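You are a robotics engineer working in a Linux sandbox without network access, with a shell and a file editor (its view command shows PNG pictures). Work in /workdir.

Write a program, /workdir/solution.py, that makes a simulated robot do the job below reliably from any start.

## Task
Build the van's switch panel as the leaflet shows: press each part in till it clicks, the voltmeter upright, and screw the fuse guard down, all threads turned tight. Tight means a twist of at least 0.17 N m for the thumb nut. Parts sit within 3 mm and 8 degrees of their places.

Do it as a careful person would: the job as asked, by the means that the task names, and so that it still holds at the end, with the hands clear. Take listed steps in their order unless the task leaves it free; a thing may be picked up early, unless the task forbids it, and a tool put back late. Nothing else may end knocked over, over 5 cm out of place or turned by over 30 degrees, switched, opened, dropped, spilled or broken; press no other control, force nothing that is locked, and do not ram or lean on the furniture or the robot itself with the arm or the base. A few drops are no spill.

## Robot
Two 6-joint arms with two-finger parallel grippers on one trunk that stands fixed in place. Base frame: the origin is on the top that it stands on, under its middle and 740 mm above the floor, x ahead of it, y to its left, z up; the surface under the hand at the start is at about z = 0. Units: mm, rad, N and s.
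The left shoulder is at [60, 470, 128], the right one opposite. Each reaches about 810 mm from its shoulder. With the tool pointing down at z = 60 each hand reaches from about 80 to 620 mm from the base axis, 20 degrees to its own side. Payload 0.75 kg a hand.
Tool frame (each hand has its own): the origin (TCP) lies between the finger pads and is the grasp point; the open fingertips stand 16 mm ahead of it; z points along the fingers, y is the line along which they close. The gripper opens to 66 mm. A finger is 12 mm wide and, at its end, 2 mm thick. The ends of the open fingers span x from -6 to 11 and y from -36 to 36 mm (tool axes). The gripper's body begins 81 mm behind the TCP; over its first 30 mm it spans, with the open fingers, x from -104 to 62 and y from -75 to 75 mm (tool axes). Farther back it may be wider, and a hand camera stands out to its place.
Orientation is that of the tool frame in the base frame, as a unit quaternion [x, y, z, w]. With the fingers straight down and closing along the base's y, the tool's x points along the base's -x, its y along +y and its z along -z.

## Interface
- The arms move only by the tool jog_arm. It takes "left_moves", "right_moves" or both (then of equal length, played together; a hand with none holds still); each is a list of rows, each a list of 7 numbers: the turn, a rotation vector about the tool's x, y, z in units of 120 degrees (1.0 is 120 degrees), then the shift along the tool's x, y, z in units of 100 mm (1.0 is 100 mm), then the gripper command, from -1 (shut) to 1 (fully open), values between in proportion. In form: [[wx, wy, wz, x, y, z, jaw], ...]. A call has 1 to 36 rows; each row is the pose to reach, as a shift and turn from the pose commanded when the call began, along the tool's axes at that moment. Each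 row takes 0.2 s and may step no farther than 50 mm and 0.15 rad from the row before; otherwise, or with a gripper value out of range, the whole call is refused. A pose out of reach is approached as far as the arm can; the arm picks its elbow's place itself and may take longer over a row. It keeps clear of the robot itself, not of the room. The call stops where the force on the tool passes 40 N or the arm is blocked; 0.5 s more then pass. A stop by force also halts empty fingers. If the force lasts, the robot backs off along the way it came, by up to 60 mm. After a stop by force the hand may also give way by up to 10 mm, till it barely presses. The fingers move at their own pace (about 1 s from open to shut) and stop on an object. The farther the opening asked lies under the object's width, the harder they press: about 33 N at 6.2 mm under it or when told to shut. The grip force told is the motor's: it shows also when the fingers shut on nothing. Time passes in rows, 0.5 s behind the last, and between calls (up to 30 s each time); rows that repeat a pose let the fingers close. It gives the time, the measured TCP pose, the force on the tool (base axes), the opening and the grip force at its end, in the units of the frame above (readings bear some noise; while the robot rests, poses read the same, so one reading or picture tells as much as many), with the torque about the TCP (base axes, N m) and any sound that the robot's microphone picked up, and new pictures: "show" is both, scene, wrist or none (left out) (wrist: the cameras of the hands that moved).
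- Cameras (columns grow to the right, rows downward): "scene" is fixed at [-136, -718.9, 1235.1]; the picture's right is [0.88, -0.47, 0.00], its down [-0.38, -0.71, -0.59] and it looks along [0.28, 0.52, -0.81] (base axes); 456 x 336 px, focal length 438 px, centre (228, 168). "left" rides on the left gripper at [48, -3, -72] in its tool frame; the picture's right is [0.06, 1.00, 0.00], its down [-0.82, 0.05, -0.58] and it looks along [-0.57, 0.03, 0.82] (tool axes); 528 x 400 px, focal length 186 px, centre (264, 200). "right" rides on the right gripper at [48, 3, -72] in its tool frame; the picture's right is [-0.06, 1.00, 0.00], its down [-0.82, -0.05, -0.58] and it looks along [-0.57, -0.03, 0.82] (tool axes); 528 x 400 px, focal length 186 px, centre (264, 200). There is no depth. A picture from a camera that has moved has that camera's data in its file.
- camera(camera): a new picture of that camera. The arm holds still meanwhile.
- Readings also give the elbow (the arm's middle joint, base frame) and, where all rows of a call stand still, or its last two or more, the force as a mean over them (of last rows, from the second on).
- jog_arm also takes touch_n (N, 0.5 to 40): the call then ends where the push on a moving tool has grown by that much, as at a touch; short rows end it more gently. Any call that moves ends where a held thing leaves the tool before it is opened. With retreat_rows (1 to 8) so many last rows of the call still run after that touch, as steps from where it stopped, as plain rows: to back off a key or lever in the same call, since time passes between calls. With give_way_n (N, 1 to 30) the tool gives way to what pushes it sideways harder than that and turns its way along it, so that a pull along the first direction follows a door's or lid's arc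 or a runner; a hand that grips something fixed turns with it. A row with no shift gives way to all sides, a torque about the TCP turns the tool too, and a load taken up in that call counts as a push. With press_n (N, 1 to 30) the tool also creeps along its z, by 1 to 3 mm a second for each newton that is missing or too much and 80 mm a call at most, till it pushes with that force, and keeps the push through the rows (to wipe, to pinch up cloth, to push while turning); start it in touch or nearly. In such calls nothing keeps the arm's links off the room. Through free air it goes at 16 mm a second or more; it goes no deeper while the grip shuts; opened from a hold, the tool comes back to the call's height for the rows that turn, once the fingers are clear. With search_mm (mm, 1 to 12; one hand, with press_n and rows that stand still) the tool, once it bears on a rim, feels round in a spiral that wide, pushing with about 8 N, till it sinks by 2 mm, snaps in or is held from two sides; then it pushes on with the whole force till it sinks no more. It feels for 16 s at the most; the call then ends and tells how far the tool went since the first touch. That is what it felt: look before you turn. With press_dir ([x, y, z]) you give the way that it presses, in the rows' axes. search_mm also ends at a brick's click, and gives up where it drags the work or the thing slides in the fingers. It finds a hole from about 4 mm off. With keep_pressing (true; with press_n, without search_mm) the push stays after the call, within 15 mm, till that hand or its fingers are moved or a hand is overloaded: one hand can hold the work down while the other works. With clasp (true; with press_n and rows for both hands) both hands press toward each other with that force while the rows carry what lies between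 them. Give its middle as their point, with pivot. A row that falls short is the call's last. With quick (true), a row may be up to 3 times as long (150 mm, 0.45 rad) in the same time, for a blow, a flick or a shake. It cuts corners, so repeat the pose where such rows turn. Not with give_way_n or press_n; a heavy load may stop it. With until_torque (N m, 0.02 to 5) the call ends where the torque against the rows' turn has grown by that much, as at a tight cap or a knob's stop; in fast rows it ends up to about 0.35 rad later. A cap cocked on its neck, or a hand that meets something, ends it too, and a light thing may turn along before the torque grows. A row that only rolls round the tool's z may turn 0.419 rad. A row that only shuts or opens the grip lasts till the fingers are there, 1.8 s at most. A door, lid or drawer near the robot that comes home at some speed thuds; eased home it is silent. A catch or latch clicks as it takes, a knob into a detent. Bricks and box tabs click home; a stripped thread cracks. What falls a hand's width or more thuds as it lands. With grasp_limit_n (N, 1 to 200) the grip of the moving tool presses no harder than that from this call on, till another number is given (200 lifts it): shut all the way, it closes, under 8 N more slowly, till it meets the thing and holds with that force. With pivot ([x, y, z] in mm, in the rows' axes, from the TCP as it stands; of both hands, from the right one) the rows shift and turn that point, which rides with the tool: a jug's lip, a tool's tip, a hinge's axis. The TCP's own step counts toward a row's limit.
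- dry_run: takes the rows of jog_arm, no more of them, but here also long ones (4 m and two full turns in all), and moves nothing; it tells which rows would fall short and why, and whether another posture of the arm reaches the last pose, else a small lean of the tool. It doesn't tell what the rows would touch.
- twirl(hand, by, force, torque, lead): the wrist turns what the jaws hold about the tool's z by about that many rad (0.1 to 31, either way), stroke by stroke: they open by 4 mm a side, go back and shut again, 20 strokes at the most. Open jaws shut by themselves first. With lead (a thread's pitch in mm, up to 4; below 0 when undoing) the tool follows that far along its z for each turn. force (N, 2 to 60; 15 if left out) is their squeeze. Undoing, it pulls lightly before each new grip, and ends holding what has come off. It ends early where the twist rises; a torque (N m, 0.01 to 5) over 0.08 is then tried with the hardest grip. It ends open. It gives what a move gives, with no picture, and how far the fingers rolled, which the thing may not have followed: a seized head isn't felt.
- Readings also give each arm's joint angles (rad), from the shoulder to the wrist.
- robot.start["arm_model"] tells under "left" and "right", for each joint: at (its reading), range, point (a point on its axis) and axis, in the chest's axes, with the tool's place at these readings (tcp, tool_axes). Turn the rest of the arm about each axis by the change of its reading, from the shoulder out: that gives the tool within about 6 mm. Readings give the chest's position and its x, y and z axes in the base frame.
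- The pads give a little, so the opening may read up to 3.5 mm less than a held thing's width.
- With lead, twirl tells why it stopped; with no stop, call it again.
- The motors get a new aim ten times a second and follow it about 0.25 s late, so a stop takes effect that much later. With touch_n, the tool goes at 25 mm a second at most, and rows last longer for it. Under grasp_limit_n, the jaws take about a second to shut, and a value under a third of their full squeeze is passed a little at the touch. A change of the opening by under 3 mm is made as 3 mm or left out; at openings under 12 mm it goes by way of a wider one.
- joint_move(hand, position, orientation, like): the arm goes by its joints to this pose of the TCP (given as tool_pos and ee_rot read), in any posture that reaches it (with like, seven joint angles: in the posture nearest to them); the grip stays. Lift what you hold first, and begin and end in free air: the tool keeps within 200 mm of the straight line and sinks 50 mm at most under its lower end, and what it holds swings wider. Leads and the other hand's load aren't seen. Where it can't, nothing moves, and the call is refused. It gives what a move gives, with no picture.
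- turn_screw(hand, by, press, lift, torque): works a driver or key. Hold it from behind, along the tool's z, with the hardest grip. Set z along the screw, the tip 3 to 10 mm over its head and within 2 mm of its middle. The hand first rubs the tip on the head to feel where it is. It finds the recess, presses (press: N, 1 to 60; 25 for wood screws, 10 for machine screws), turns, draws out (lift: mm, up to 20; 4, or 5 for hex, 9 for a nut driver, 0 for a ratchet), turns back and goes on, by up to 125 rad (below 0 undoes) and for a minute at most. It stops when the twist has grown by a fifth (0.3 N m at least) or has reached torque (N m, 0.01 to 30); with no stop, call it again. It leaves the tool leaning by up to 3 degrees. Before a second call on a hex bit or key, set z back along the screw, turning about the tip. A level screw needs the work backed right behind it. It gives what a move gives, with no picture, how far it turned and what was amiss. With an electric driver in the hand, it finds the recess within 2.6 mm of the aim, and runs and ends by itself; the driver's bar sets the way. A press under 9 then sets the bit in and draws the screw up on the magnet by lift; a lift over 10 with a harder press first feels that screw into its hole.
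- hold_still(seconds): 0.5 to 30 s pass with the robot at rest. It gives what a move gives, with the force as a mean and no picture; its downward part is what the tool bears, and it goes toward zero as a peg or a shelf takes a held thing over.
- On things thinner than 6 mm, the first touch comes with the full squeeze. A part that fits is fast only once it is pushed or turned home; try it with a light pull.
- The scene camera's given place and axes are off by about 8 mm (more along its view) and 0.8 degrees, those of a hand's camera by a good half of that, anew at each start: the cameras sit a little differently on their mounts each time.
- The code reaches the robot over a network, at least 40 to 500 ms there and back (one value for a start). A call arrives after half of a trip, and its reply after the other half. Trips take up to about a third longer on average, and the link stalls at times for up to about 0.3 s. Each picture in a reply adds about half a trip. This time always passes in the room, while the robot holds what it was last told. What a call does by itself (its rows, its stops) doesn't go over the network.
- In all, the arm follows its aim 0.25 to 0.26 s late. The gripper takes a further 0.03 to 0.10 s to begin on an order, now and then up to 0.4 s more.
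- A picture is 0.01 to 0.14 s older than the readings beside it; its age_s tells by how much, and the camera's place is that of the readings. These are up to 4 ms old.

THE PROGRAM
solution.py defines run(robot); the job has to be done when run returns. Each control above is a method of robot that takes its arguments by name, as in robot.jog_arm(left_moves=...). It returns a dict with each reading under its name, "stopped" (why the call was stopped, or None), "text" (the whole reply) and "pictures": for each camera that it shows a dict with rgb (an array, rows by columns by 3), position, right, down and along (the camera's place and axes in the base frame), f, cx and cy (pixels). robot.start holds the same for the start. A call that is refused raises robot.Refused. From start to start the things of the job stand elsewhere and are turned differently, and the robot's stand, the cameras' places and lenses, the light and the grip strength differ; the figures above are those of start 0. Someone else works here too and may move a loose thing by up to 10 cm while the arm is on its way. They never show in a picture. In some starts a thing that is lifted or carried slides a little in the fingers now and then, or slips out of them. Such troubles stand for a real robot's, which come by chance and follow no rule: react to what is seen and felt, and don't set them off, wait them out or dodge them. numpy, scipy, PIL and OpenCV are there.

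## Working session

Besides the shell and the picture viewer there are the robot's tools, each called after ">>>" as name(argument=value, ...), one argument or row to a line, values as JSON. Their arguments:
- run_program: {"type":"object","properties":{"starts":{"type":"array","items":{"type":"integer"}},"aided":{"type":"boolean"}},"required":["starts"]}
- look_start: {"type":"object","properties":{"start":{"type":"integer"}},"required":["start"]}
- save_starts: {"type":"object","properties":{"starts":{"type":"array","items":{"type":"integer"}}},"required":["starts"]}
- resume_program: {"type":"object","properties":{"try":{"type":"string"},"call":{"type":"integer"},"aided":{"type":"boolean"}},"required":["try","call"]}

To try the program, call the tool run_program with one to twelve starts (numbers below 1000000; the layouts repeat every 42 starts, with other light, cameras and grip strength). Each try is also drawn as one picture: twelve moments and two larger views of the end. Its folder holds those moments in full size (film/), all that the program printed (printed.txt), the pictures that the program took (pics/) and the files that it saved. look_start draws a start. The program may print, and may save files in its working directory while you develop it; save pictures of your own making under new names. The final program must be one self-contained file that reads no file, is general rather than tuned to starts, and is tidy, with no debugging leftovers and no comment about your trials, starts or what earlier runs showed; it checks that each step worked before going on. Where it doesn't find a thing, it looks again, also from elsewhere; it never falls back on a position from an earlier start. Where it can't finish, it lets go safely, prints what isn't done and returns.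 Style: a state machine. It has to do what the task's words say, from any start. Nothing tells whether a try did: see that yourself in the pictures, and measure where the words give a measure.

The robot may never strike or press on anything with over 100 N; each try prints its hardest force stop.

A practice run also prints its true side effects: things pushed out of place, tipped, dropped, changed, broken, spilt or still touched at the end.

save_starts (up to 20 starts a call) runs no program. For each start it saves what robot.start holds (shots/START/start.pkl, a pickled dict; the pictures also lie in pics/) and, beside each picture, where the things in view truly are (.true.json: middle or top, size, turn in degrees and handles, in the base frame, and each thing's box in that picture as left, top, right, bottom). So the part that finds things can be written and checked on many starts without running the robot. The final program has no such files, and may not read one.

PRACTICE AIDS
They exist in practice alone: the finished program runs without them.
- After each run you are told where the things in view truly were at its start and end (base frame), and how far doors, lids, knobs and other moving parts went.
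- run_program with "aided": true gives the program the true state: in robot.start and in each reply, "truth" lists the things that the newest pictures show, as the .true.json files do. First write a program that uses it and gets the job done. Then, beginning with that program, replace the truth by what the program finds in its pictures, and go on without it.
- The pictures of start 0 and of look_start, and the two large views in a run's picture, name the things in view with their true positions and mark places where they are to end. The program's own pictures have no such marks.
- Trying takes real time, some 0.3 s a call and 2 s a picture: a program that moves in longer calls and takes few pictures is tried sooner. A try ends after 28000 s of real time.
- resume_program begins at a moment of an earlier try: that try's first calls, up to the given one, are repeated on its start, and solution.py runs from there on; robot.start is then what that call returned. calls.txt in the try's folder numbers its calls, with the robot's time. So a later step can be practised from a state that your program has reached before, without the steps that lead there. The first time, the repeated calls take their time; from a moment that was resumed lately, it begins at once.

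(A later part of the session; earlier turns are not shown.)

```bash
cd /workdir && cat src/e_find.py
```

```text
# ----------------------------------------------------------------------------------------------
# Colours
# ----------------------------------------------------------------------------------------------

BACKDROPS = {"table": (160, 160, 160), "mat": (100, 112, 127), "white": (228, 225, 220)}
GREY = (100, 100, 100)
# Each paint is a mix of tones: a colour, the brightness range it shows in, its spread and its share.
PAINTS = {
    "table": [(GREY, 148, 172, 0, 0.7), (GREY, 90, 190, 0, 0.3)],
    "mat": [(BACKDROPS["mat"], 103, 123, 0.1, 0.7), (BACKDROPS["mat"], 60, 140, 0.2, 0.3)],
    "white": [(GREY, 195, 255, 0, 0.75), (GREY, 90, 255, 0, 0.25)],
    "black": [(GREY, 15, 95, 0, 0.9), (GREY, 15, 230, 0, 0.1)],
    "grey": [(GREY, 15, 255, 0, 1)],
    "hole": [((60, 48, 25), 0, 60, 0.6, 1)],
    "steel": [(GREY, 50, 255, 0, 0.75), (GREY, 235, 255, 0, 0.25)],
    "wood": [((105, 80, 55), 35, 130, 0.3, 1)],
    "yellow": [((155, 126, 35), 40, 200, 0.18, 1)],
    "green": [((51, 92, 60), 20, 140, 0.22, 1)],
    "red": [((145, 48, 47), 30, 180, 0.22, 1)],
    "blue": [((55, 75, 130), 30, 170, 0.2, 1)],
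    "orange": [((185, 116, 52), 60, 230, 0.2, 1)],
    "brown": [((120, 84, 66), 35, 190, 0.22, 1)],
    "teal": [((54, 120, 122), 40, 200, 0.22, 1)],
    "clear": [((146, 160, 165), 130, 200, 0.3, 0.8), ((130, 137, 145), 125, 255, 0.5, 0.2)],
    "brass": [((130, 101, 42), 35, 200, 0.2, 0.75), ((250, 242, 170), 180, 255, 0.6, 0.25)],
}
PAINT_NAMES = [*PAINTS, "any"]
ANY = PAINT_NAMES.index("any")
GLOSSY = ("yellow", "green", "red", "blue", "orange", "brown", "teal")
EVIDENCE = 3.0


def colour_cells(rgb):
    """The cell of the likelihood table for each colour: brightness, red over green, blue over green."""
    red, green, blue = rgb[..., 0], rgb[..., 1], rgb[..., 2]
    light = np.clip((red + green + blue) / 24, 0, 31).astype(np.int32)
    first, second = (np.clip((channel - green) / 3 + 48, 0, 95).astype(np.int32) for channel in (red, blue))
    return (light * 96 + first) * 96 + second


def likelihood_table(glare):
    """For each paint, the log likelihood of each cell, against that of an unknown surface.

    With glare, the glossy paints may also show washed out, light or dark.
    """
    light, first, second = np.meshgrid(np.arange(4, 256, 8), *[np.arange(-142.5, 144, 3)] * 2,
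                                       indexing="ij", sparse=True)
    table = []
    for name, tones in PAINTS.items():
        density = 0
        if glare and name in GLOSSY:
            tint = np.subtract(tones[0][0], np.mean(tones[0][0]))
            tones = tones + [(185 + tint, 125, 245, 0.35, 0.4), (80 + 0.35 * tint, 50, 110, 0.35, 0.15)]
        for (red, green, blue), darkest, lightest, spread_, share in tones:
            angle = np.arctan2(blue - green, red - green)
            strength = np.hypot(blue - green, red - green) * (3 * light / (red + green + blue)) ** 0.75
            along = first * np.cos(angle) + second * np.sin(angle) - strength
            across = second * np.cos(angle) - first * np.sin(angle)
            noise = 2.5 + 0.012 * light
            wide, narrow = np.hypot(noise, spread_ * strength), np.hypot(noise, 0.07 * strength * (1 + glare))
            outside = np.maximum(np.maximum(darkest - light, light - lightest), 0) / 6
            density = density + share / (wide * narrow * (lightest - darkest + 15)) * (
                1 + ((along / wide) ** 2 + (across / narrow) ** 2 + outside ** 2) / 8) ** -5
        table.append(np.log(density.ravel() * 4e5 + np.exp(-EVIDENCE)))
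    return np.array(table + [0 * table[0]], np.float32)


LIKELIHOODS = {glare: likelihood_table(glare) for glare in (False, True)}


def paint_numbers(solids):
    return np.array([PAINT_NAMES.index(solid.paint) if solid.paint in PAINTS else ANY for solid in solids])


class Look:
    """A view in even light, with what the known scene would show at each pixel."""

    def __init__(self, view, scene, glare=False):
        self.view, self.likelihood = view, LIKELIHOODS[glare]
        rows, columns = view.free.shape
        self.grid = np.stack(np.meshgrid(np.arange(1, columns, 2.0), np.arange(1, rows, 2.0)), -1)
        self.rays = view.rays(self.grid)
        self.depth = np.full(self.grid.shape[:2], 1e4, np.float32)
        self.backdrop = np.full(self.grid.shape[:2], ANY)
        self.add(scene.bodies)
        self.rgb = view.rgb * self.gain()
        self.cells = self.possible_cells()

    def add(self, bodies):
        """Draws solids into the backdrop."""
        for place, solid in bodies:
            corners = carry(inverse(self.view.camera) @ place, solid.corners())
            if corners[:, 2].max() < 1:
                continue
            pixels = self.view.pixels(corners) / 2 if corners[:, 2].min() > 1 else np.array([(0, 0), (1e3, 1e3)])
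            (left, top), (right, bottom) = np.clip([pixels.min(0), pixels.max(0) + 1], 0, 1e3).astype(int)
            window = np.s_[top:bottom, left:right]
            eye = carry(inverse(place), self.view.camera[:3, 3])
            _, depth = first_hit([solid], eye, self.rays[window] @ place[:3, :3])
            self.backdrop[window][depth < self.depth[window]] = paint_numbers([solid])[0]
            self.depth[window] = np.minimum(self.depth[window], depth)

    def including(self, bodies):
        other = copy.copy(self)
        other.depth, other.backdrop = self.depth.copy(), self.backdrop.copy()
        other.add(bodies)
        return other

    def gain(self):
        """The factor for each pixel and channel that gives the bench and the mat their own colours."""
        wanted = np.array([BACKDROPS.get(name, (0, 0, 0)) for name in PAINT_NAMES], np.float32)[self.backdrop]
        seen = sample(self.view.rgb, self.grid)
        usable = (wanted[..., 0] > 0) & (sample(self.view.free, self.grid) > 0.99)
        ratios = np.log((wanted + 1) / (seen + 1))
        unclipped = usable & (seen.max(2) < 250)
        if unclipped.sum() < 200:
            return np.float32(1)
        light = ratios.mean(2)
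        cast = np.median((ratios - light[..., None])[unclipped], axis=0)
        usable &= abs(ratios - light[..., None] - cast).max(2) < 0.07
        field_ = np.full(light.shape, np.median(light[unclipped]), np.float32)
        for width, tolerance in ((30, 0.5), (14, 0.25), (8, 0.15)):
            weight = (usable & (abs(light - field_) < tolerance)).astype(np.float32)
            field_ += cv2.GaussianBlur((light - field_) * weight, (0, 0), width) / (
                cv2.GaussianBlur(weight, (0, 0), width) + 0.02)
        return np.exp(cv2.resize(field_, self.view.free.shape[::-1])[..., None] + cast).astype(np.float32)

    def possible_cells(self):
        """Each pixel's colour cell, and those that it would have if its red had been cut off by overexposure."""
        red, green, blue = cv2.split(cv2.GaussianBlur(self.rgb, (0, 0), 0.5))
        cut_off = (self.view.rgb[..., 0] > 212) & (red > blue + 25)
        return np.array([colour_cells(np.dstack([np.maximum(red, level * cut_off), green, blue])) for level in (0, 190, 235)])

    def at(self, image, pixels, scale=1):
        column, row = np.moveaxis((pixels / scale).astype(int), -1, 0)
        return image[row.clip(0, image.shape[0] - 1), column.clip(0, image.shape[1] - 1)]

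    def evidence(self, paints, pixels):
        """From -1 to 1: how much better than the backdrop each of some paints explains each pixel."""
        cells = np.array([self.at(layer, pixels) for layer in self.cells])
        backdrop = np.max([self.likelihood[self.at(self.backdrop, pixels + offset, 2), cells]
                           for offset in ((-1, -1), (1, 1), (-1, 1), (1, -1))], axis=(0, 1))
        return np.array([np.clip((self.likelihood[paint, cells].max(0) - backdrop) / EVIDENCE, -1, 1) * (paint != ANY)
                         for paint in paints])

    def open_to(self, points, slack=4.0):
        """Whether neither the hand nor the scene hides points."""
        seen = carry(inverse(self.view.camera), points)
        pixels = self.view.pixels(seen)
        return ((self.at(self.view.free, pixels) > 0.5) & (seen[..., 2] > 20)
                & (self.at(self.depth, pixels, 2) > seen[..., 2] - slack))


# ----------------------------------------------------------------------------------------------
# Finding a part's pose
# ----------------------------------------------------------------------------------------------

class Match:
    """Scores poses of a part near a spot by how well its paints cover what some looks show there.

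    Its "traces" are the signs of any of its paints; against unknown things, greys are no such sign.
    """

    def __init__(self, part, spot, looks, rays_across=19):
        self.part, self.radius = part, length(part.half[1:] if part.round else part.half)
        self.eyes, self.rays, self.values, self.traces, self.limits = [], [], [], [], []
        coloured = np.array([[solid.paint in (*GLOSSY, "brass")] for solid in part.solids])
        disc = np.stack(np.meshgrid(*[spread(rays_across)] * 2), -1).reshape(-1, 2)
        disc = disc[np.hypot(*disc.T) < 1] * (self.radius + 5)
        self.cell = (2 * (self.radius + 5) / rays_across) ** 2
        for look in looks:
            eye = look.view.camera[:3, 3]
            ahead = unit(spot - eye)
            right = unit(np.cross(look.view.camera[:3, 1], ahead))
            points = spot + disc @ [right, np.cross(ahead, right)]
            points = points[look.open_to(points, self.radius + 5)]
            pixels = look.view.project(points)
            values = look.evidence(paint_numbers(part.solids), pixels)
            self.limits.append((look.at(look.depth, pixels, 2) + 2) / ((points - eye) @ look.view.camera[:3, 2]))
            self.eyes.append(eye)
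            self.rays.append(points - eye)
            self.values.append(np.vstack([values, 0 * values[:1]]))
            self.traces.append((values * (coloured | (look.at(look.backdrop, pixels, 2) != ANY))).max(0))

    def covered(self, places):
        """For each look, the solid that each ray meets in each pose."""
        for eye, rays, limits in zip(self.eyes, self.rays, self.limits):
            local = ((vectors @ places[:, :3, :3]).astype(np.float32) for vectors in (eye - places[:, None, :3, 3], rays))
            hits, depths = first_hit(self.part.solids, *local)
            yield np.where(depths < limits, hits, -1)

    def scores(self, places):
        return sum(values[hits, np.arange(values.shape[1])].sum(1)
                   for values, hits in zip(self.values, self.covered(places)))

    def middle(self, guess):
        """The point that lies behind the middle of the part's paints in all looks."""
        normal, right = 0.02 * np.eye(3), 0.02 * guess
        for eye, rays, traces in zip(self.eyes, self.rays, self.traces):
            weights = np.maximum(traces - 0.3, 0)
            if weights.sum() > 1:
                ray = unit(weights @ rays)
                across = np.eye(3) - np.outer(ray, ray)
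                normal, right = normal + across, right + across @ eye
        return np.linalg.solve(normal, right)

    def quality(self, place):
        """From -1 to 1: how well the paints fit inside the outline, less what is left over around it."""
        inside, left_over, count = 0.0, 0.0, 1e-6
        for values, traces, (hits,) in zip(self.values, self.traces, self.covered(place[None])):
            inside += values[hits, np.arange(len(hits))].sum()
            left_over += np.maximum(traces - 0.5, 0)[hits < 0].sum()
            count += (hits >= 0).sum()
        return (inside - left_over) / max(count, 0.6 * self.part.half[0] * self.part.half[1] * 4 / self.cell)

    def search(self, places, spreads, keep=4, brood=24):
        """Improves the best of some resting poses by ever smaller random steps; gives them best first."""
        chance = np.random.default_rng(0)
        places = settled(self.part, places)
        places = places[np.argsort(-self.scores(places))[:keep]]
        for spread_ in spreads:
            steps = chance.normal(size=(brood, 6)) * spread_
            steps[0] = 0
            tried = settled(self.part, places[:, None] @ np.array([nudge(step) for step in steps]))
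            scores = self.scores(tried.reshape(-1, 4, 4)).reshape(len(places), brood)
            order = np.argsort(-scores.max(1))[:max(2, 3 * len(places) // 4)]
            places = tried[order, scores.argmax(1)[order]]
        return places


def settled(part, places):
    """Poses lowered or raised until they rest on what lies under them."""
    places = places.copy()
    places[..., 2, 3] -= part.hover(places)
    return places


def orientations(round_):
    """Turns that come near any way in which a part may lie."""
    turns = []
    for tilt in range(0, 181, 30):
        for yaw in np.linspace(0, 360, max(1, round(14 * np.sin(np.radians(tilt)))), endpoint=False):
            turns += [turn_deg(2, yaw) @ turn_deg(0, tilt) @ turn_deg(2, spin_)
                      for spin_ in ((0,) if round_ else range(0, 180, 30))]
    return np.array(turns)


ORIENTATIONS = {round_: orientations(round_) for round_ in (False, True)}


def edge_finds(look, part, place, reach):
    """Points on a part's paint edges, the pixels at which the look shows them, and the normals there."""
    view, to_part = look.view, inverse(place) @ look.view.camera
    to_camera, eye = inverse(to_part), to_part[:3, 3]
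    edges = [solid.edges(eye, 1.5) for solid in part.solids if solid.paint != "print"]
    points, along = (np.vstack(column) for column in zip(*edges))
    pixels, tangents, normals = view.across(carry(to_camera, points), along @ to_part[:3, :3])
    _, depth = first_hit(part.solids, eye, points - eye)
    good = ((1 - depth) * length(eye) < 0.5) & look.open_to(carry(place, points))
    sides = []
    for side in (-1, 1):
        hits, _ = first_hit(part.solids, eye, view.rays(pixels + 0.3 * side * normals) @ place[:3, :3])
        backdrop = look.at(look.backdrop, pixels + 1.5 * side * normals, 2)
        sides.append(np.where(hits < 0, backdrop, paint_numbers(part.solids)[hits])[:, None])
        good &= look.at(view.free, pixels + (1 + reach / 2) * side * normals) > 0.5
    steps, before, after = profiles(look.rgb, pixels, tangents, normals, reach)
    leads = [np.tanh((look.likelihood[sides[0], cells] - look.likelihood[sides[1], cells]) / EVIDENCE)
             for cells in (colour_cells(before), colour_cells(after))]
    change = np.linalg.norm(np.sqrt(after.clip(0)) - np.sqrt(before.clip(0)), axis=-1)
    offsets, strength = strongest(steps, change * np.clip(0.25 + leads[0] - leads[1], 0, 1.25), reach)
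    good &= (sides[0] != sides[1])[:, 0]
    found = good & (strength > 0.6)
    return points[found], (pixels + offsets[:, None] * normals)[found], normals[found], good.sum()


def refine(part, place, looks, reaches=(4, 3, 2, 1.5), spreads=(0.3, 0.3, 0.3, 8, 8, 8), frame=None):
    """Moves a pose until the part's edges lie on those in the looks; gives it and the share that do.

    Each look may be off by a fraction of a pixel. The spreads tell how far the part may turn
    about a frame's axes and shift along them.
    """
    expected, slips = place, np.zeros((len(looks), 2))
    pivot = np.eye(4) if frame is None else inverse(place) @ frame
    axes, lever = pivot[:3, :3].T, np.cross(np.eye(3), pivot[:3, 3]).T
    weighted = np.block([[axes, 0 * axes], [axes @ lever, axes]]) / np.array(spreads)[:, None]
    trust = block_diag(weighted.T @ weighted, np.eye(slips.size) / 0.4 ** 2)
    for reach in reaches:
        finds = [edge_finds(look, part, place, reach) for look in looks]
        for _ in range(3):
            rows, errors = [], []
            for i, (look, (points, pixels, normals, _)) in enumerate(zip(looks, finds)):
                to_camera = inverse(look.view.camera) @ place
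                seen = carry(to_camera, points)
                slopes = look.view.slopes(seen, normals) @ to_camera[:3, :3]
                rows.append(np.c_[np.cross(points, slopes), slopes, np.kron(np.eye(len(looks))[i], normals)])
                errors.append(((pixels - look.view.pixels(seen) - slips[i]) * normals).sum(1))
            rows, errors = np.vstack(rows), np.concatenate(errors)
            weights = 1 / (1 + (2.5 * errors / reach) ** 2) ** 2
            pull = trust @ np.r_[difference(place, expected), -slips.ravel()]
            step = np.linalg.solve(rows.T @ (rows * weights[:, None]) + trust, rows.T @ (weights * errors) + pull)
            place, slips = place @ nudge(step), slips + step[6:].reshape(-1, 2)
    return place, np.exp(-(errors / 0.8) ** 2).sum() / (sum(find[3] for find in finds) + 10)


def fit_near(part, spot, looks):
    """The resting pose near a spot that fits the looks best, and its quality."""
    if not looks:
        return shift(*spot), 0.0
    for _ in range(2):
        spot = Match(part, spot, looks).middle(spot)
    match, fine = Match(part, spot, looks), Match(part, spot, looks, 36)
    spreads = [np.r_[[0.16] * 3, [match.radius / 8] * 3] * scale for scale in (1, 0.8, 0.6, 0.4)]
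    starts = shift(*spot) @ ORIENTATIONS[part.round]
    tilts = np.digitize(starts[:, 2, 2], (-0.8, 0.8))
    found = [match.search(starts[tilts == tilt], spreads, 8 if tilt == 1 else 3) for tilt in range(3)]
    places = [*found[1][:2], *(settled(part, part.toppled(places[0])) for places in found)]
    return polish(part, places, looks, fine)


def polish(part, places, looks, match):
    """The best of some poses and of their near rivals, refined, and its quality."""
    best = max((judge(part, place, looks, match) for place in places), key=lambda fit: fit[1])
    if best[1] > 0.1:
        level = part.toppled(best[0])
        rivals = [level, level @ turn_deg(0, 180), best[0] @ turn_deg(0, 180),
                  best[0] @ shift(0, 0, 4), best[0] @ shift(0, 0, -4)]
        best = max([best] + [judge(part, settled(part, rival), looks, match) for rival in rivals], key=lambda fit: fit[1])
    return best


def judge(part, place, looks, match):
    """A pose refined, and from -1 to 1 how well its paints, its edges and its footing fit."""
    place, edges = refine(part, place, looks)
    footing = 0.05 * np.clip(abs(part.hover(place)) - 1.5, 0, 4) + 0.02 * np.clip(part.wobble(place) - 6, 0, 6)
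    unlikely = 0.08 * (part.round and not part.tumbled and place[2, 2] < -0.3)
    return place, (match.quality(place) + edges) / 2 - footing - unlikely


def best_fit(part, looks, guesses):
    """The best of some guesses (handicap, pose, spreads, frame of the spreads), refined, and its quality."""
    match, fits = Match(part, guesses[0][1][:3, 3], looks, 36), []
    for handicap, place, spreads, frame in guesses:
        place, edges = refine(part, place, looks, spreads=spreads, frame=frame)
        fits.append((place, (edges if part.kind == "guard" else (match.quality(place) + edges) / 2) - handicap))
    return max(fits, key=lambda fit: fit[1])


def fit_at_rest(part, place, looks):
    """A resting part's pose corrected by looks. On level ground it can only lie on an underside.

    A single look leaves the height free, as it would else be made up for along the line of sight.
    """
    tilt, height = 0.02, 0.5
    if part.on_level_ground(place) and part.wobble(place) < 8 and abs(part.hover(place)) < 2.5 and place[2, 3] < FACE:
        place, tilt, height = settled(part, part.toppled(place)), 0.002, 0.05
    spreads = (tilt, tilt, 0.1, 4, 4, height) if len(looks) > 1 else (tilt, tilt, 0.1, 1.2, 1.2, 0.8)
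    return best_fit(part, looks, [(0, place, spreads, shift(*place[:3, 3]))])


def fit_in_hand(part, place, look):
    """A held part's pose, which may have turned or slid between the pads, and the fit's quality.

    One picture tells little about depth, so that stays as it was unless the part has clearly turned.
    """
    pads, camera = look.view.tool @ shift(PAD_MIDDLE, 0, FINGERTIP - 4), look.view.camera
    ahead = unit(place[:3, 3] - camera[:3, 3])
    right = unit(np.cross(camera[:3, 1], ahead))
    sight = pose(np.array([right, np.cross(ahead, right), ahead]).T, place[:3, 3])
    guesses = [(0, place, (0.003, 0.003, 0.01, 0.4, 0.25, 0.03), sight)]
    guesses += [(0.1, shift(*(aside * sight[:3, 1])) @ place, (0.003, 0.003, 0.01, 0.4, 2, 0.03), sight)
                for aside in (-3, 0, 3)]
    for angle, out in ((0, 0), (0, 3), (0, 7), (-15, 0), (15, 0), (-35, 0), (35, 0)):
        slid = pads @ shift(0, 0, out) @ turn_deg(1, angle) @ inverse(pads) @ place
        handicap = (0.35 if part.kind == "fuse" else 0.16) + abs(angle) / 600
        guesses.append((handicap, slid, (0.03, 0.1, 0.05, 3, 0.5, 3), pads))
    return best_fit(part, [look], guesses)


def fit_at_seat(part, looks):
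    """The pose of a part that stands in its seat, and the fit's quality. A fuse may lean along its slot."""
    guesses = [(0, shift(0, 0, height) @ part.seat, (0.04, 0.04, 0.02, 0.7, 0.7, 2), part.seat)
               for height in np.arange(0, part.halfway + 2, 3)]
    if part.kind == "fuse":
        guesses = []
        for height, angle in ((0, 0), (2.5, 0), (2.5, -10), (2.5, 10), (5.5, 0), (5.5, -17), (5.5, 17)):
            tips = shift(0, 0, height - part.half[2]) @ part.seat
            place = tips @ turn_deg(1, angle) @ shift(0, 0, part.half[2])
            guesses.append((0, place, (0.005 + 0.008 * height, 0.01 + 0.01 * height, 0.03, 0.7, 0.7, 0.3), tips))
    return best_fit(part, looks, guesses)


def bore_down(part, place, looks):
    """The knob's pose, turned over if its bore shows as a dark spot at the wrong end."""
    ring = np.array([(np.cos(angle), np.sin(angle), 0) for angle in np.pi * spread(16)])
    votes = 0.01 * place[2, 2]
    for look, end in itertools.product(looks, (-1, 1)):
        face = place @ shift(0, 0, end * part.half[2])
        facing = end * unit(look.view.camera[:3, 3] - face[:3, 3]) @ face[:3, 2]
        middle, rim = (carry(face, np.vstack([radius * ring for radius in radii])) for radii in ((1, 2, 3), (6.5, 8)))
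        if facing > 0.25 and look.open_to(middle).all():
            inner, outer = (sample(look.rgb, look.view.project(points)).mean(1) for points in (middle, rim))
            darker = 1 - np.percentile(inner, 20) / np.median(outer)
            #dev log('bore', look.view.id, end, round(facing, 2), round(darker, 2))
            votes -= end * facing * np.clip(darker - 0.15, -0.1, 0.3)
    return place if votes >= 0 else place @ turn_deg(0, 180)


def dial_marks():
    """Points on the dark marks of the voltmeter's face, with x towards the top of its scale."""
    def stroke(start, end):
        return np.linspace(start, end, int(2 * length(np.subtract(end, start))) + 1)

    def ray(degrees, inner, outer):
        return carry(turn_deg(2, degrees), stroke((inner, 0, 0), (outer, 0, 0)))

    marks = [ray(15 * i, 12.3, 13.7) for i in range(-8, 9)] + [ray(120, -1.5, 11.5)]
    marks += [stroke((-11.7, 0, 0), (-6.2, y, 0)) for y in (-2.2, 2.2)]
    marks += [ray(60 * i, 8.3, 8.3) + stroke((-1, y, 0), (1, y, 0)) for i in range(-2, 2) for y in (-1.1, 1.1)]
    return np.vstack(marks)


DIAL_MARKS, DIAL_PITCH = dial_marks(), 0.25


def read_dial(part, place, looks):
    """The angle in degrees from the voltmeter's x to the top of its scale; None if that is not seen."""
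    steps = np.arange(-20, 20, DIAL_PITCH)
    grid = np.stack([*np.meshgrid(steps, steps), np.full((len(steps),) * 2, part.half[2])], -1)
    angles, scores = np.arange(0, 360, 1.0), []
    marks = np.array([carry(turn_deg(2, angle), DIAL_MARKS)[:, :2] for angle in angles])
    offsets = np.stack(np.meshgrid(*[np.arange(-3, 3.1, 0.4)] * 2), -1).reshape(-1, 1, 2) - steps[0]
    for look in looks:
        if unit(look.view.camera[:3, 3] - place[:3, 3]) @ place[:3, 2] > 0.5:
            green = sample(look.rgb[..., 1], look.view.project(carry(place, grid)))
            paper = cv2.morphologyEx(green, cv2.MORPH_CLOSE, np.ones((11, 11)))
            dark = np.minimum(1 - green / (paper + 1), 0.4) * (paper > 0.6 * np.median(paper[50:-50, 50:-50]))
            dark = ((dark - cv2.GaussianBlur(dark, (0, 0), 8)) * look.open_to(carry(place, grid))).astype(np.float32)
            scores.append([sample(dark, (turned + offsets) / DIAL_PITCH + 0.5).mean(1).max() for turned in marks])
    if not scores:
        return None
    scores = gaussian_filter1d(np.sum(scores, axis=0), 1, mode="wrap")
    best = angles[scores.argmax()]
    #dev log('dial scores', scores.max().round(3), (scores[abs(wrap(angles - best, 360)) > 25].max() / scores.max()).round(2))
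    return float(best) if scores[abs(wrap(angles - best, 360)) > 25].max() < 0.8 * scores.max() else None
```

```bash
cd /workdir && cat src/e_survey.py && cat t60.py t62.py t64.py && (timeout 560 python3 t60.py "041*" > t60_new.txt 2>&1 &) 
```

```text
# ----------------------------------------------------------------------------------------------
# Keeping track of the parts
# ----------------------------------------------------------------------------------------------

MAP_PITCH = 4.0
MAP = np.stack(np.meshgrid(np.arange(-290, 270, MAP_PITCH), np.arange(-590, 590, MAP_PITCH), [0.0],
                           indexing="ij"), -1)[:, :, 0]
MAP[..., 2] = floor_height(MAP + (0, 0, 100))
FAINT_FIT, GOOD_FIT = 0.12, 0.3


def paint_maps(paints, looks, height, anywhere):
    """For each paint, the mean evidence of it at a height above each spot of the bench.

    Unless the search is to go anywhere, it leaves out the console and what is seen against unknown things.
    """
    points = MAP + (0, 0, height)
    total, count = np.zeros((len(paints), *MAP.shape[:2])), np.full(MAP.shape[:2], 0.3)
    for look in looks:
        pixels = look.view.project(points)
        seen = look.open_to(points) & (np.linalg.norm(points - look.view.camera[:3, 3], axis=-1) < 480)
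        seen &= anywhere | (MAP[..., 2] < FACE) & (look.at(look.backdrop, pixels, 2) != ANY)
        total[:, seen] += look.evidence([PAINT_NAMES.index(paint) for paint in paints], pixels[seen])
        count += seen
    return total / count


def peaks(image, least, apart):
    """The map's cells at which an image has its high points, highest first."""
    tops = (image >= cv2.dilate(image, np.ones((2 * apart + 1,) * 2))) & (image > least)
    return sorted(map(tuple, np.argwhere(tops)), key=lambda cell: -image[cell])


def nearest_looks(looks, spot, count=4):
    seeing = [look for look in looks if look.open_to(spot[None], 15)[0]]
    return sorted(seeing, key=lambda look: length(look.view.camera[:3, 3] - spot))[:count]


def find_guard(part, looks):
    """The clear guard's pose, by a search for a strip of its size, and the fit's quality."""
    shown = paint_maps(["clear"], looks, 18, bool(part.picks))[0].clip(-0.4, 1)
    x, y = np.meshgrid(*[np.arange(-32, 33) * MAP_PITCH] * 2, indexing="ij")
    found = []
    for yaw in np.radians(np.arange(0, 180, 3)):
        along, across = abs(x * np.cos(yaw) + y * np.sin(yaw)), abs(y * np.cos(yaw) - x * np.sin(yaw))
        strip, around = ((along < GUARD[0] / 2 + extra) & (across < GUARD[1] / 2 + extra) for extra in (0, 12))
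        score = cv2.filter2D(shown, -1, (1.0 * strip - 0.5 * (around & ~strip)) / strip.sum())
        cell = np.unravel_index(score.argmax(), score.shape)
        found.append((score[cell], shift(*MAP[cell] + (0, 0, 9)) @ turn(2, yaw)))
    return fit_guard(part, settled(part, max(found, key=lambda item: item[0])[1]), looks)


def fit_guard(part, place, looks):
    """The guard's pose near a given one, and the fit's quality: that of its edges, if its tint shows between them."""
    ends = [carry(place, (x, 0, 9)) for x in (-80, 0, 80)]
    looks = list({id(look): look for end in ends for look in nearest_looks(looks, end, 3)}.values())
    if not looks:
        return place, 0.0
    place, edges = max((refine(part, place @ shift(x, 0, 0), looks, (6, 4, 4, 3, 2, 1.5), (0.01, 0.1, 0.1, 10, 10, 3))
                        for x in (-14, -7, 0, 7, 14)), key=lambda fit: fit[1])
    top = carry(place, [(x, y, 9) for x in range(-80, 81, 8) for y in (-6, 6)])
    tint = np.concatenate([look.evidence([PAINT_NAMES.index("clear")], look.view.project(top[look.open_to(top)]))[0]
                           for look in looks] + [[0]]).mean()
    return place, min(edges, 1.5 * tint)


class Bench:
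    """The furniture, and the parts as they were last seen."""

    def __init__(self, robot_foot):
        self.fixed = furniture(robot_foot)
        self.parts = kit()

    def bodies(self, *without):
        return [body for part in self.parts if part.place is not None and part not in without for body in part.bodies()]

    def scene(self, *without):
        return Scene(self.fixed + self.bodies(*without))

    def loose(self):
        return [part for part in self.parts if not part.done and part.place is not None]

    def lost(self):
        return [part for part in self.parts if not part.done and part.place is None]

    def looks(self, views):
        return [Look(view, self.scene(*self.loose())) for view in views]

    def amid_others(self, part, looks):
        return [look.including(self.bodies(part)) for look in looks]

    def refit(self, part, looks):
        """A part's pose near where it was last seen, and the fit's quality."""
        looks, spot = self.amid_others(part, looks), part.place[:3, 3]
        if part.kind == "guard":
            fits = [fit_guard(part, part.place, looks)]
        else:
            looks = nearest_looks(looks, spot)
            fits = [polish(part, [part.place], looks, Match(part, spot, looks, 36)), fit_near(part, spot, looks)]
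        if length((part.place - part.seat)[:2, 3]) < 15:
            fits.append(fit_at_seat(part, looks))
        return max(fits, key=lambda fit: fit[1])

    def confirm(self, part, looks, least):
        """Corrects a part's pose by close looks; it is lost if they show nothing or another part there."""
        place, quality = self.refit(part, looks)
        #dev dev.fit('close', part, place, self.amid_others(part, looks), quality, place[:3, 3] - part.place[:3, 3], round(lean(place[:3, 2])))
        if quality < least:
            part.decoys.append(part.place[:3, 3])
        part.place = place if quality > least else None
        looks = self.amid_others(part, looks)
        for other in self.parts:
            if part.place is not None and not other.done and other.kind == part.kind != "nut" and other is not part:
                if judge(other, place, looks, Match(other, place[:3, 3], looks, 36))[1] > quality + 0.04:
                    #dev log('it is the', other.name)
                    part.place, other.place = other.place, place
                    return self.confirm(other, looks, least)

    def review(self, looks, *besides):
        """Marks as lost the parts that are no longer where some looks should show them."""
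        for part in self.loose():
            spot = part.place[:3, 3]
            near = [look for look in nearest_looks(self.amid_others(part, looks), spot)
                    if length(look.view.camera[:3, 3] - spot) < 280]
            if part not in besides and len(near) > 1 and part.kind != "guard":
                if Match(part, spot, near).quality(part.place) < 0.1:
                    place, quality = self.refit(part, looks)
                    #dev log('review', part.name, round(quality, 2), place[:3, 3] - spot)
                    part.place = place if quality > GOOD_FIT else None

    def discover(self, looks, least):
        """Finds lost parts among what the looks show and the known things do not explain."""
        looks, missing = [look.including(self.bodies()) for look in looks], []
        while self.lost() != missing:
            missing = self.lost()
            for kinds in (("rocker", "module"), ("nut", "knob"), ("fuse",), ("guard",)):
                wanted = [part for part in self.lost() if part.kind in kinds]
                for quality, part, place in sorted(self.candidates(wanted, looks), key=lambda fit: -fit[0]):
                    if quality > least and part.place is None and self.unclaimed(part, place[:3, 3]):
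                        #dev log('found', part.name, round(quality, 2), place[:3, 3], round(lean(place[:3, 2])))
                        part.place = place
                        for look in looks:
                            look.add(part.bodies())

    def unclaimed(self, part, spot):
        """Whether a spot is neither another part's nor one where close looks did not show this part."""
        return (all(length(other.place[:3, 3] - spot) > 9 + other.half[1] for other in self.loose())
                and sum(length(decoy - spot) < 20 for decoy in part.decoys) < 2)

    def candidates(self, parts, looks):
        """Fits of some parts at the spots that show most of their colours: (quality, part, pose)."""
        fits = []
        for colour, kind in sorted({(part.colour, part.kind) for part in parts}):
            alike = [part for part in parts if (part.colour, part.kind) == (colour, kind)]
            if kind == "guard":
                place, quality = find_guard(alike[0], looks)
                return [(quality, alike[0], place)]
            size, paints = alike[0].half[2], [colour] + ["white"] * (colour == "black" and kind == "module")
            heights, anywhere = (4, 10) if kind == "fuse" else (size, 2 * size), any(part.picks for part in alike)
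            layers = [cv2.GaussianBlur(paint_maps(paints, looks, height, anywhere).max(0).clip(0), (0, 0),
                                       size / 2 / MAP_PITCH) for height in heights]
            spots = [MAP[cell] + (0, 0, heights[np.argmax([layer[cell] for layer in layers])])
                     for cell in peaks(np.max(layers, axis=0), 0.12, 4)]
            for part in alike:
                for spot in [spot for spot in spots if self.unclaimed(part, spot)][:2 + 2 * len(alike) + 4 * anywhere]:
                    place, quality = fit_near(part, spot, nearest_looks(looks, spot))
                    fits.append((quality, part, place))
        return fits


def console_error(look, point):
    """By how much the console, near a point, lies off where the arm's readings put it."""
    view = look.view
    heights = view.camera[2, 3] + look.depth * look.rays[..., 2]
    clear = cv2.resize((heights < FACE + 1).astype(np.uint8), view.free.shape[::-1]) * view.free
    found = sight_marks(view, FACE_MARKS, view.camera, clear, 3)
    if found is None:
        return np.zeros(3)
    camera, spread_ = found
    seen = carry(inverse(camera), point)
    slopes = camera[:3, :3] @ np.c_[np.cross(np.eye(3), seen).T, np.eye(3)]
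    return np.linalg.solve(np.eye(3) + slopes @ spread_ @ slopes.T / 0.8 ** 2, carry(view.camera, seen) - point)


"""survey test on runs: t60.py run_start ..."""
import os; os.environ['OMP_NUM_THREADS']='1'
from core import *
import dev,time,sys,glob,pickle
from stats import things
def cy_of(s,d):
    for T in [things(s%42)]+[v['truth'] or [] for v in d['views']]:
        c=[t['centre'][1] for t in T if t['name'] in('switch console','switch kit board')]
        if c: return c[0]
def setup(r):
    d=pickle.load(open(f'runs/{r}/dev.pkl','rb')); d['dir']=f'runs/{r}'; s=int(r.split('start')[1]); O=np.array([340,cy_of(s,d),0])
    vs=[v for v in d['views'] if v['tag']==' survey']; B=Bench(np.mean([[v for v in vs if v['arm']==a][0]['cal'][2] for a in('left','right')],axis=0))
    T={}
    for v in vs[::-1]:
        for t in v['truth']:
            if t['name'] in dev.NAMES.values() and not any(k[0]==t['name'] and length(np.subtract(k[1],t['centre']))<8 for k in T): T[(t['name'],tuple(t['centre']))]=t
    return d,O,B,vs,T
def test(r):
    d,O,B,vs,T=setup(r); t0=time.time()
    looks=B.looks([dev.view(d,v['id']) for v in vs])
    log=[]; c0=B.candidates
    def cand(p,l): f=c0(p,l); log.extend(f); return f
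    B.candidates=cand; B.discover(looks,GOOD_FIT)
    s=f'{r} {time.time()-t0:.0f}s '; used=set(); low=[]
    for p in B.parts:
        nm=dev.NAMES.get(p.kind,dev.NAMES.get(p.name)); ks=[k for k in T if k[0]==nm]
        if p.place is None: s+=f'\n   LOST {p.name} '+str([((k[1]-O).tolist(),T[k]['tilt'],round(max([f[0] for f in log if f[1] is p and length(f[2][:3,3]-k[1]+O)<15],default=-9),2)) for k in ks if not any(o.place is not None and length(o.place[:3,3]-k[1]+O)<12 for o in B.parts)]); continue
        k=min(ks,key=lambda k:length(k[1]-O-p.place[:3,3]),default=None)
        e=p.place[:3,3]-(k[1]-O) if k else np.ones(3)*999; q=[f[0] for f in log if f[2] is p.place] or [fit_guard(p,p.place,looks)[1]]; riv=[f[0] for f in log if f[1] is p and not any(length(f[2][:3,3]-kk[1]+O)<25 for kk in T)]
        if length(e)>7 or abs(lean(p.place[:3,2])-T[k]['tilt'])>14 or k in used: s+=f"\n   OFF {p.name} at {p.place[:3,3].round()} by {e.round()} {lean(p.place[:3,2]):.0f} {T[k]['tilt'] if k else None} q{q[0]:.2f}"
        elif q[0]<0.42 or max(riv,default=0)>q[0]-0.15: low.append(f"{p.name} {q[0]:.2f}"+(f"({max(riv):.2f})" if riv else ''))
        used.add(k)
        if p.kind=='guard': L=nearest_looks(looks,p.place[:3,3],3); top=carry(p.place,[(x,y,9) for x in range(-80,81,8) for y in(-6,6)]); low.append('tint %.2f'%np.mean([l.evidence([PAINT_NAMES.index('clear')],l.view.project(top)).mean() for l in L]))
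    return s.replace('s ','s '+', '.join(low),1)
if __name__=='__main__':
    from multiprocessing import Pool
    R=[os.path.basename(os.path.dirname(x)) for a in sys.argv[1:] for x in sorted(glob.glob(f'runs/{a}/dev.pkl'))]
    with Pool(2) as P:
        for s in P.imap(test,R): print(s,flush=True)
"""in-hand fuse fits of runs: caches cases"""
import os; os.environ['OMP_NUM_THREADS']='1'
import dev,core,glob,pickle,re,sys,numpy as np,cv2
from core import *
def cases(run,kinds=('hand',),kind='fuse'):
    d=pickle.load(open(f'runs/{run}/dev.pkl','rb')); d['dir']='runs/'+run; marks=sorted(int(os.path.basename(f)[:-4]) for f in glob.glob(d['dir']+'/m/*.pkl')); st=''
    G=dict(vars(core)); G['Exp']=core.Job
    for line in open(d['dir']+'/log.txt'):
        if line.startswith('=='): st=line
        m=re.match(r'(\w+) v(\d+) q (\S+).*truth \[(.*)\] yaw (\S+) tilt (\S+)',line)
        if not m or m[1] not in kinds or kind not in st: continue
        i=int(m[2]); call=d['views'][i]['call']; c=max(x for x in marks if x<call)
        job=dev.unpickle(f"{d['dir']}/m/{c}.pkl",None,G)['job']; V=dev.view(d,i)
        part=job.part; fresh=[p for p in kit() if p.name==part.name][0]; fresh.place=part.place
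        job.bench.fixed=furniture(np.mean([a.base for a in job.arms],axis=0))
        prior=V.tool@inverse(job.grasp.tool) if m[1]=='hand' else part.place
        yield dict(run=run,i=i,part=fresh,prior=prior,V=V,scene=job.bench.scene(part),c=np.array(m[4].split(),float),tilt=float(m[6]),yaw=float(m[5]),q=float(m[3]),state=st.split()[1],kind=m[1])
RUNS=[os.path.basename(os.path.dirname(x)) for x in sorted(glob.glob('runs/027*/dev.pkl'))]
if __name__=='__main__':
    from sheet import sheet
    ims=[];names=[]
    for r in RUNS:
        for c in cases(r):
            if c['state']=='insert':
                L=Look(c['V'],c['scene'],True); ims.append(dev.draw(c['part'],c['prior'],L,190)); names.append(f"{r[9:]}/{c['i']} q{c['q']} t{c['tilt']:.0f}")
    sheet(ims,8,'view/a.png',1,names)
import dev,core,numpy as np
from core import *
G=dict(vars(core)); G['Exp']=core.Job
def job_at(run,call): return dev.unpickle(f'runs/{run}/m/{call}.pkl',None,G)['job']
def selfgap(arm,q):
    fr=arm.linkage.frames(q); H=moved(fr[-1],np.vstack([BODY_BALLS,finger_pair(66)]))
    up=carry(fr[1],[(0,0,z) for z in range(0,301,20)]); g=np.linalg.norm(H[:,None,:3]-up,axis=2)-H[:,3:]
    i,j=np.unravel_index(g.argmin(),g.shape); loc=carry(inverse(fr[0]),H[:,:3]); 
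    col=np.hypot(np.hypot(loc[:,0],loc[:,1]),np.maximum(loc[:,2],0))-H[:,3]; k=col.argmin()
    return f"upper {g.min():.0f} at z{j*20} ball {np.vstack([BODY_BALLS,finger_pair(66)])[i].round()} | column {col.min():.0f} {loc[k].round()} ball {np.vstack([BODY_BALLS,finger_pair(66)])[k].round()}"
if __name__=='__main__':
  for run,call in (('027_start7',906),('027_start7',912),('027_start38',1139),('027_start38',1147)):
    j=job_at(run,call); a=j.arms[0]; print(run,call,'now',a.joints,selfgap(a,a.joints))
    qs=close_postures(a,j.bench.scene(j.part),j.part)
    for q in qs[:1]:
        print('  goal',q,selfgap(a,q))
        for t in (.2,.4,.6,.8): print('     ',t,selfgap(a,a.joints+(q-a.joints)*t))
  from stats import things
  L=[]
  for s in range(42):
    for t in things(s):
        if t['name'] in dev.NAMES.values(): L.append((round(np.hypot(t['centre'][0]-60,abs(t['centre'][1])-470)),s,t['name'][:6],t['centre'],t['tilt']))
  print(*sorted(L)[:10],sep='\n'); C=np.array([l[3] for l in L]); print(C.min(0),C.max(0))
```

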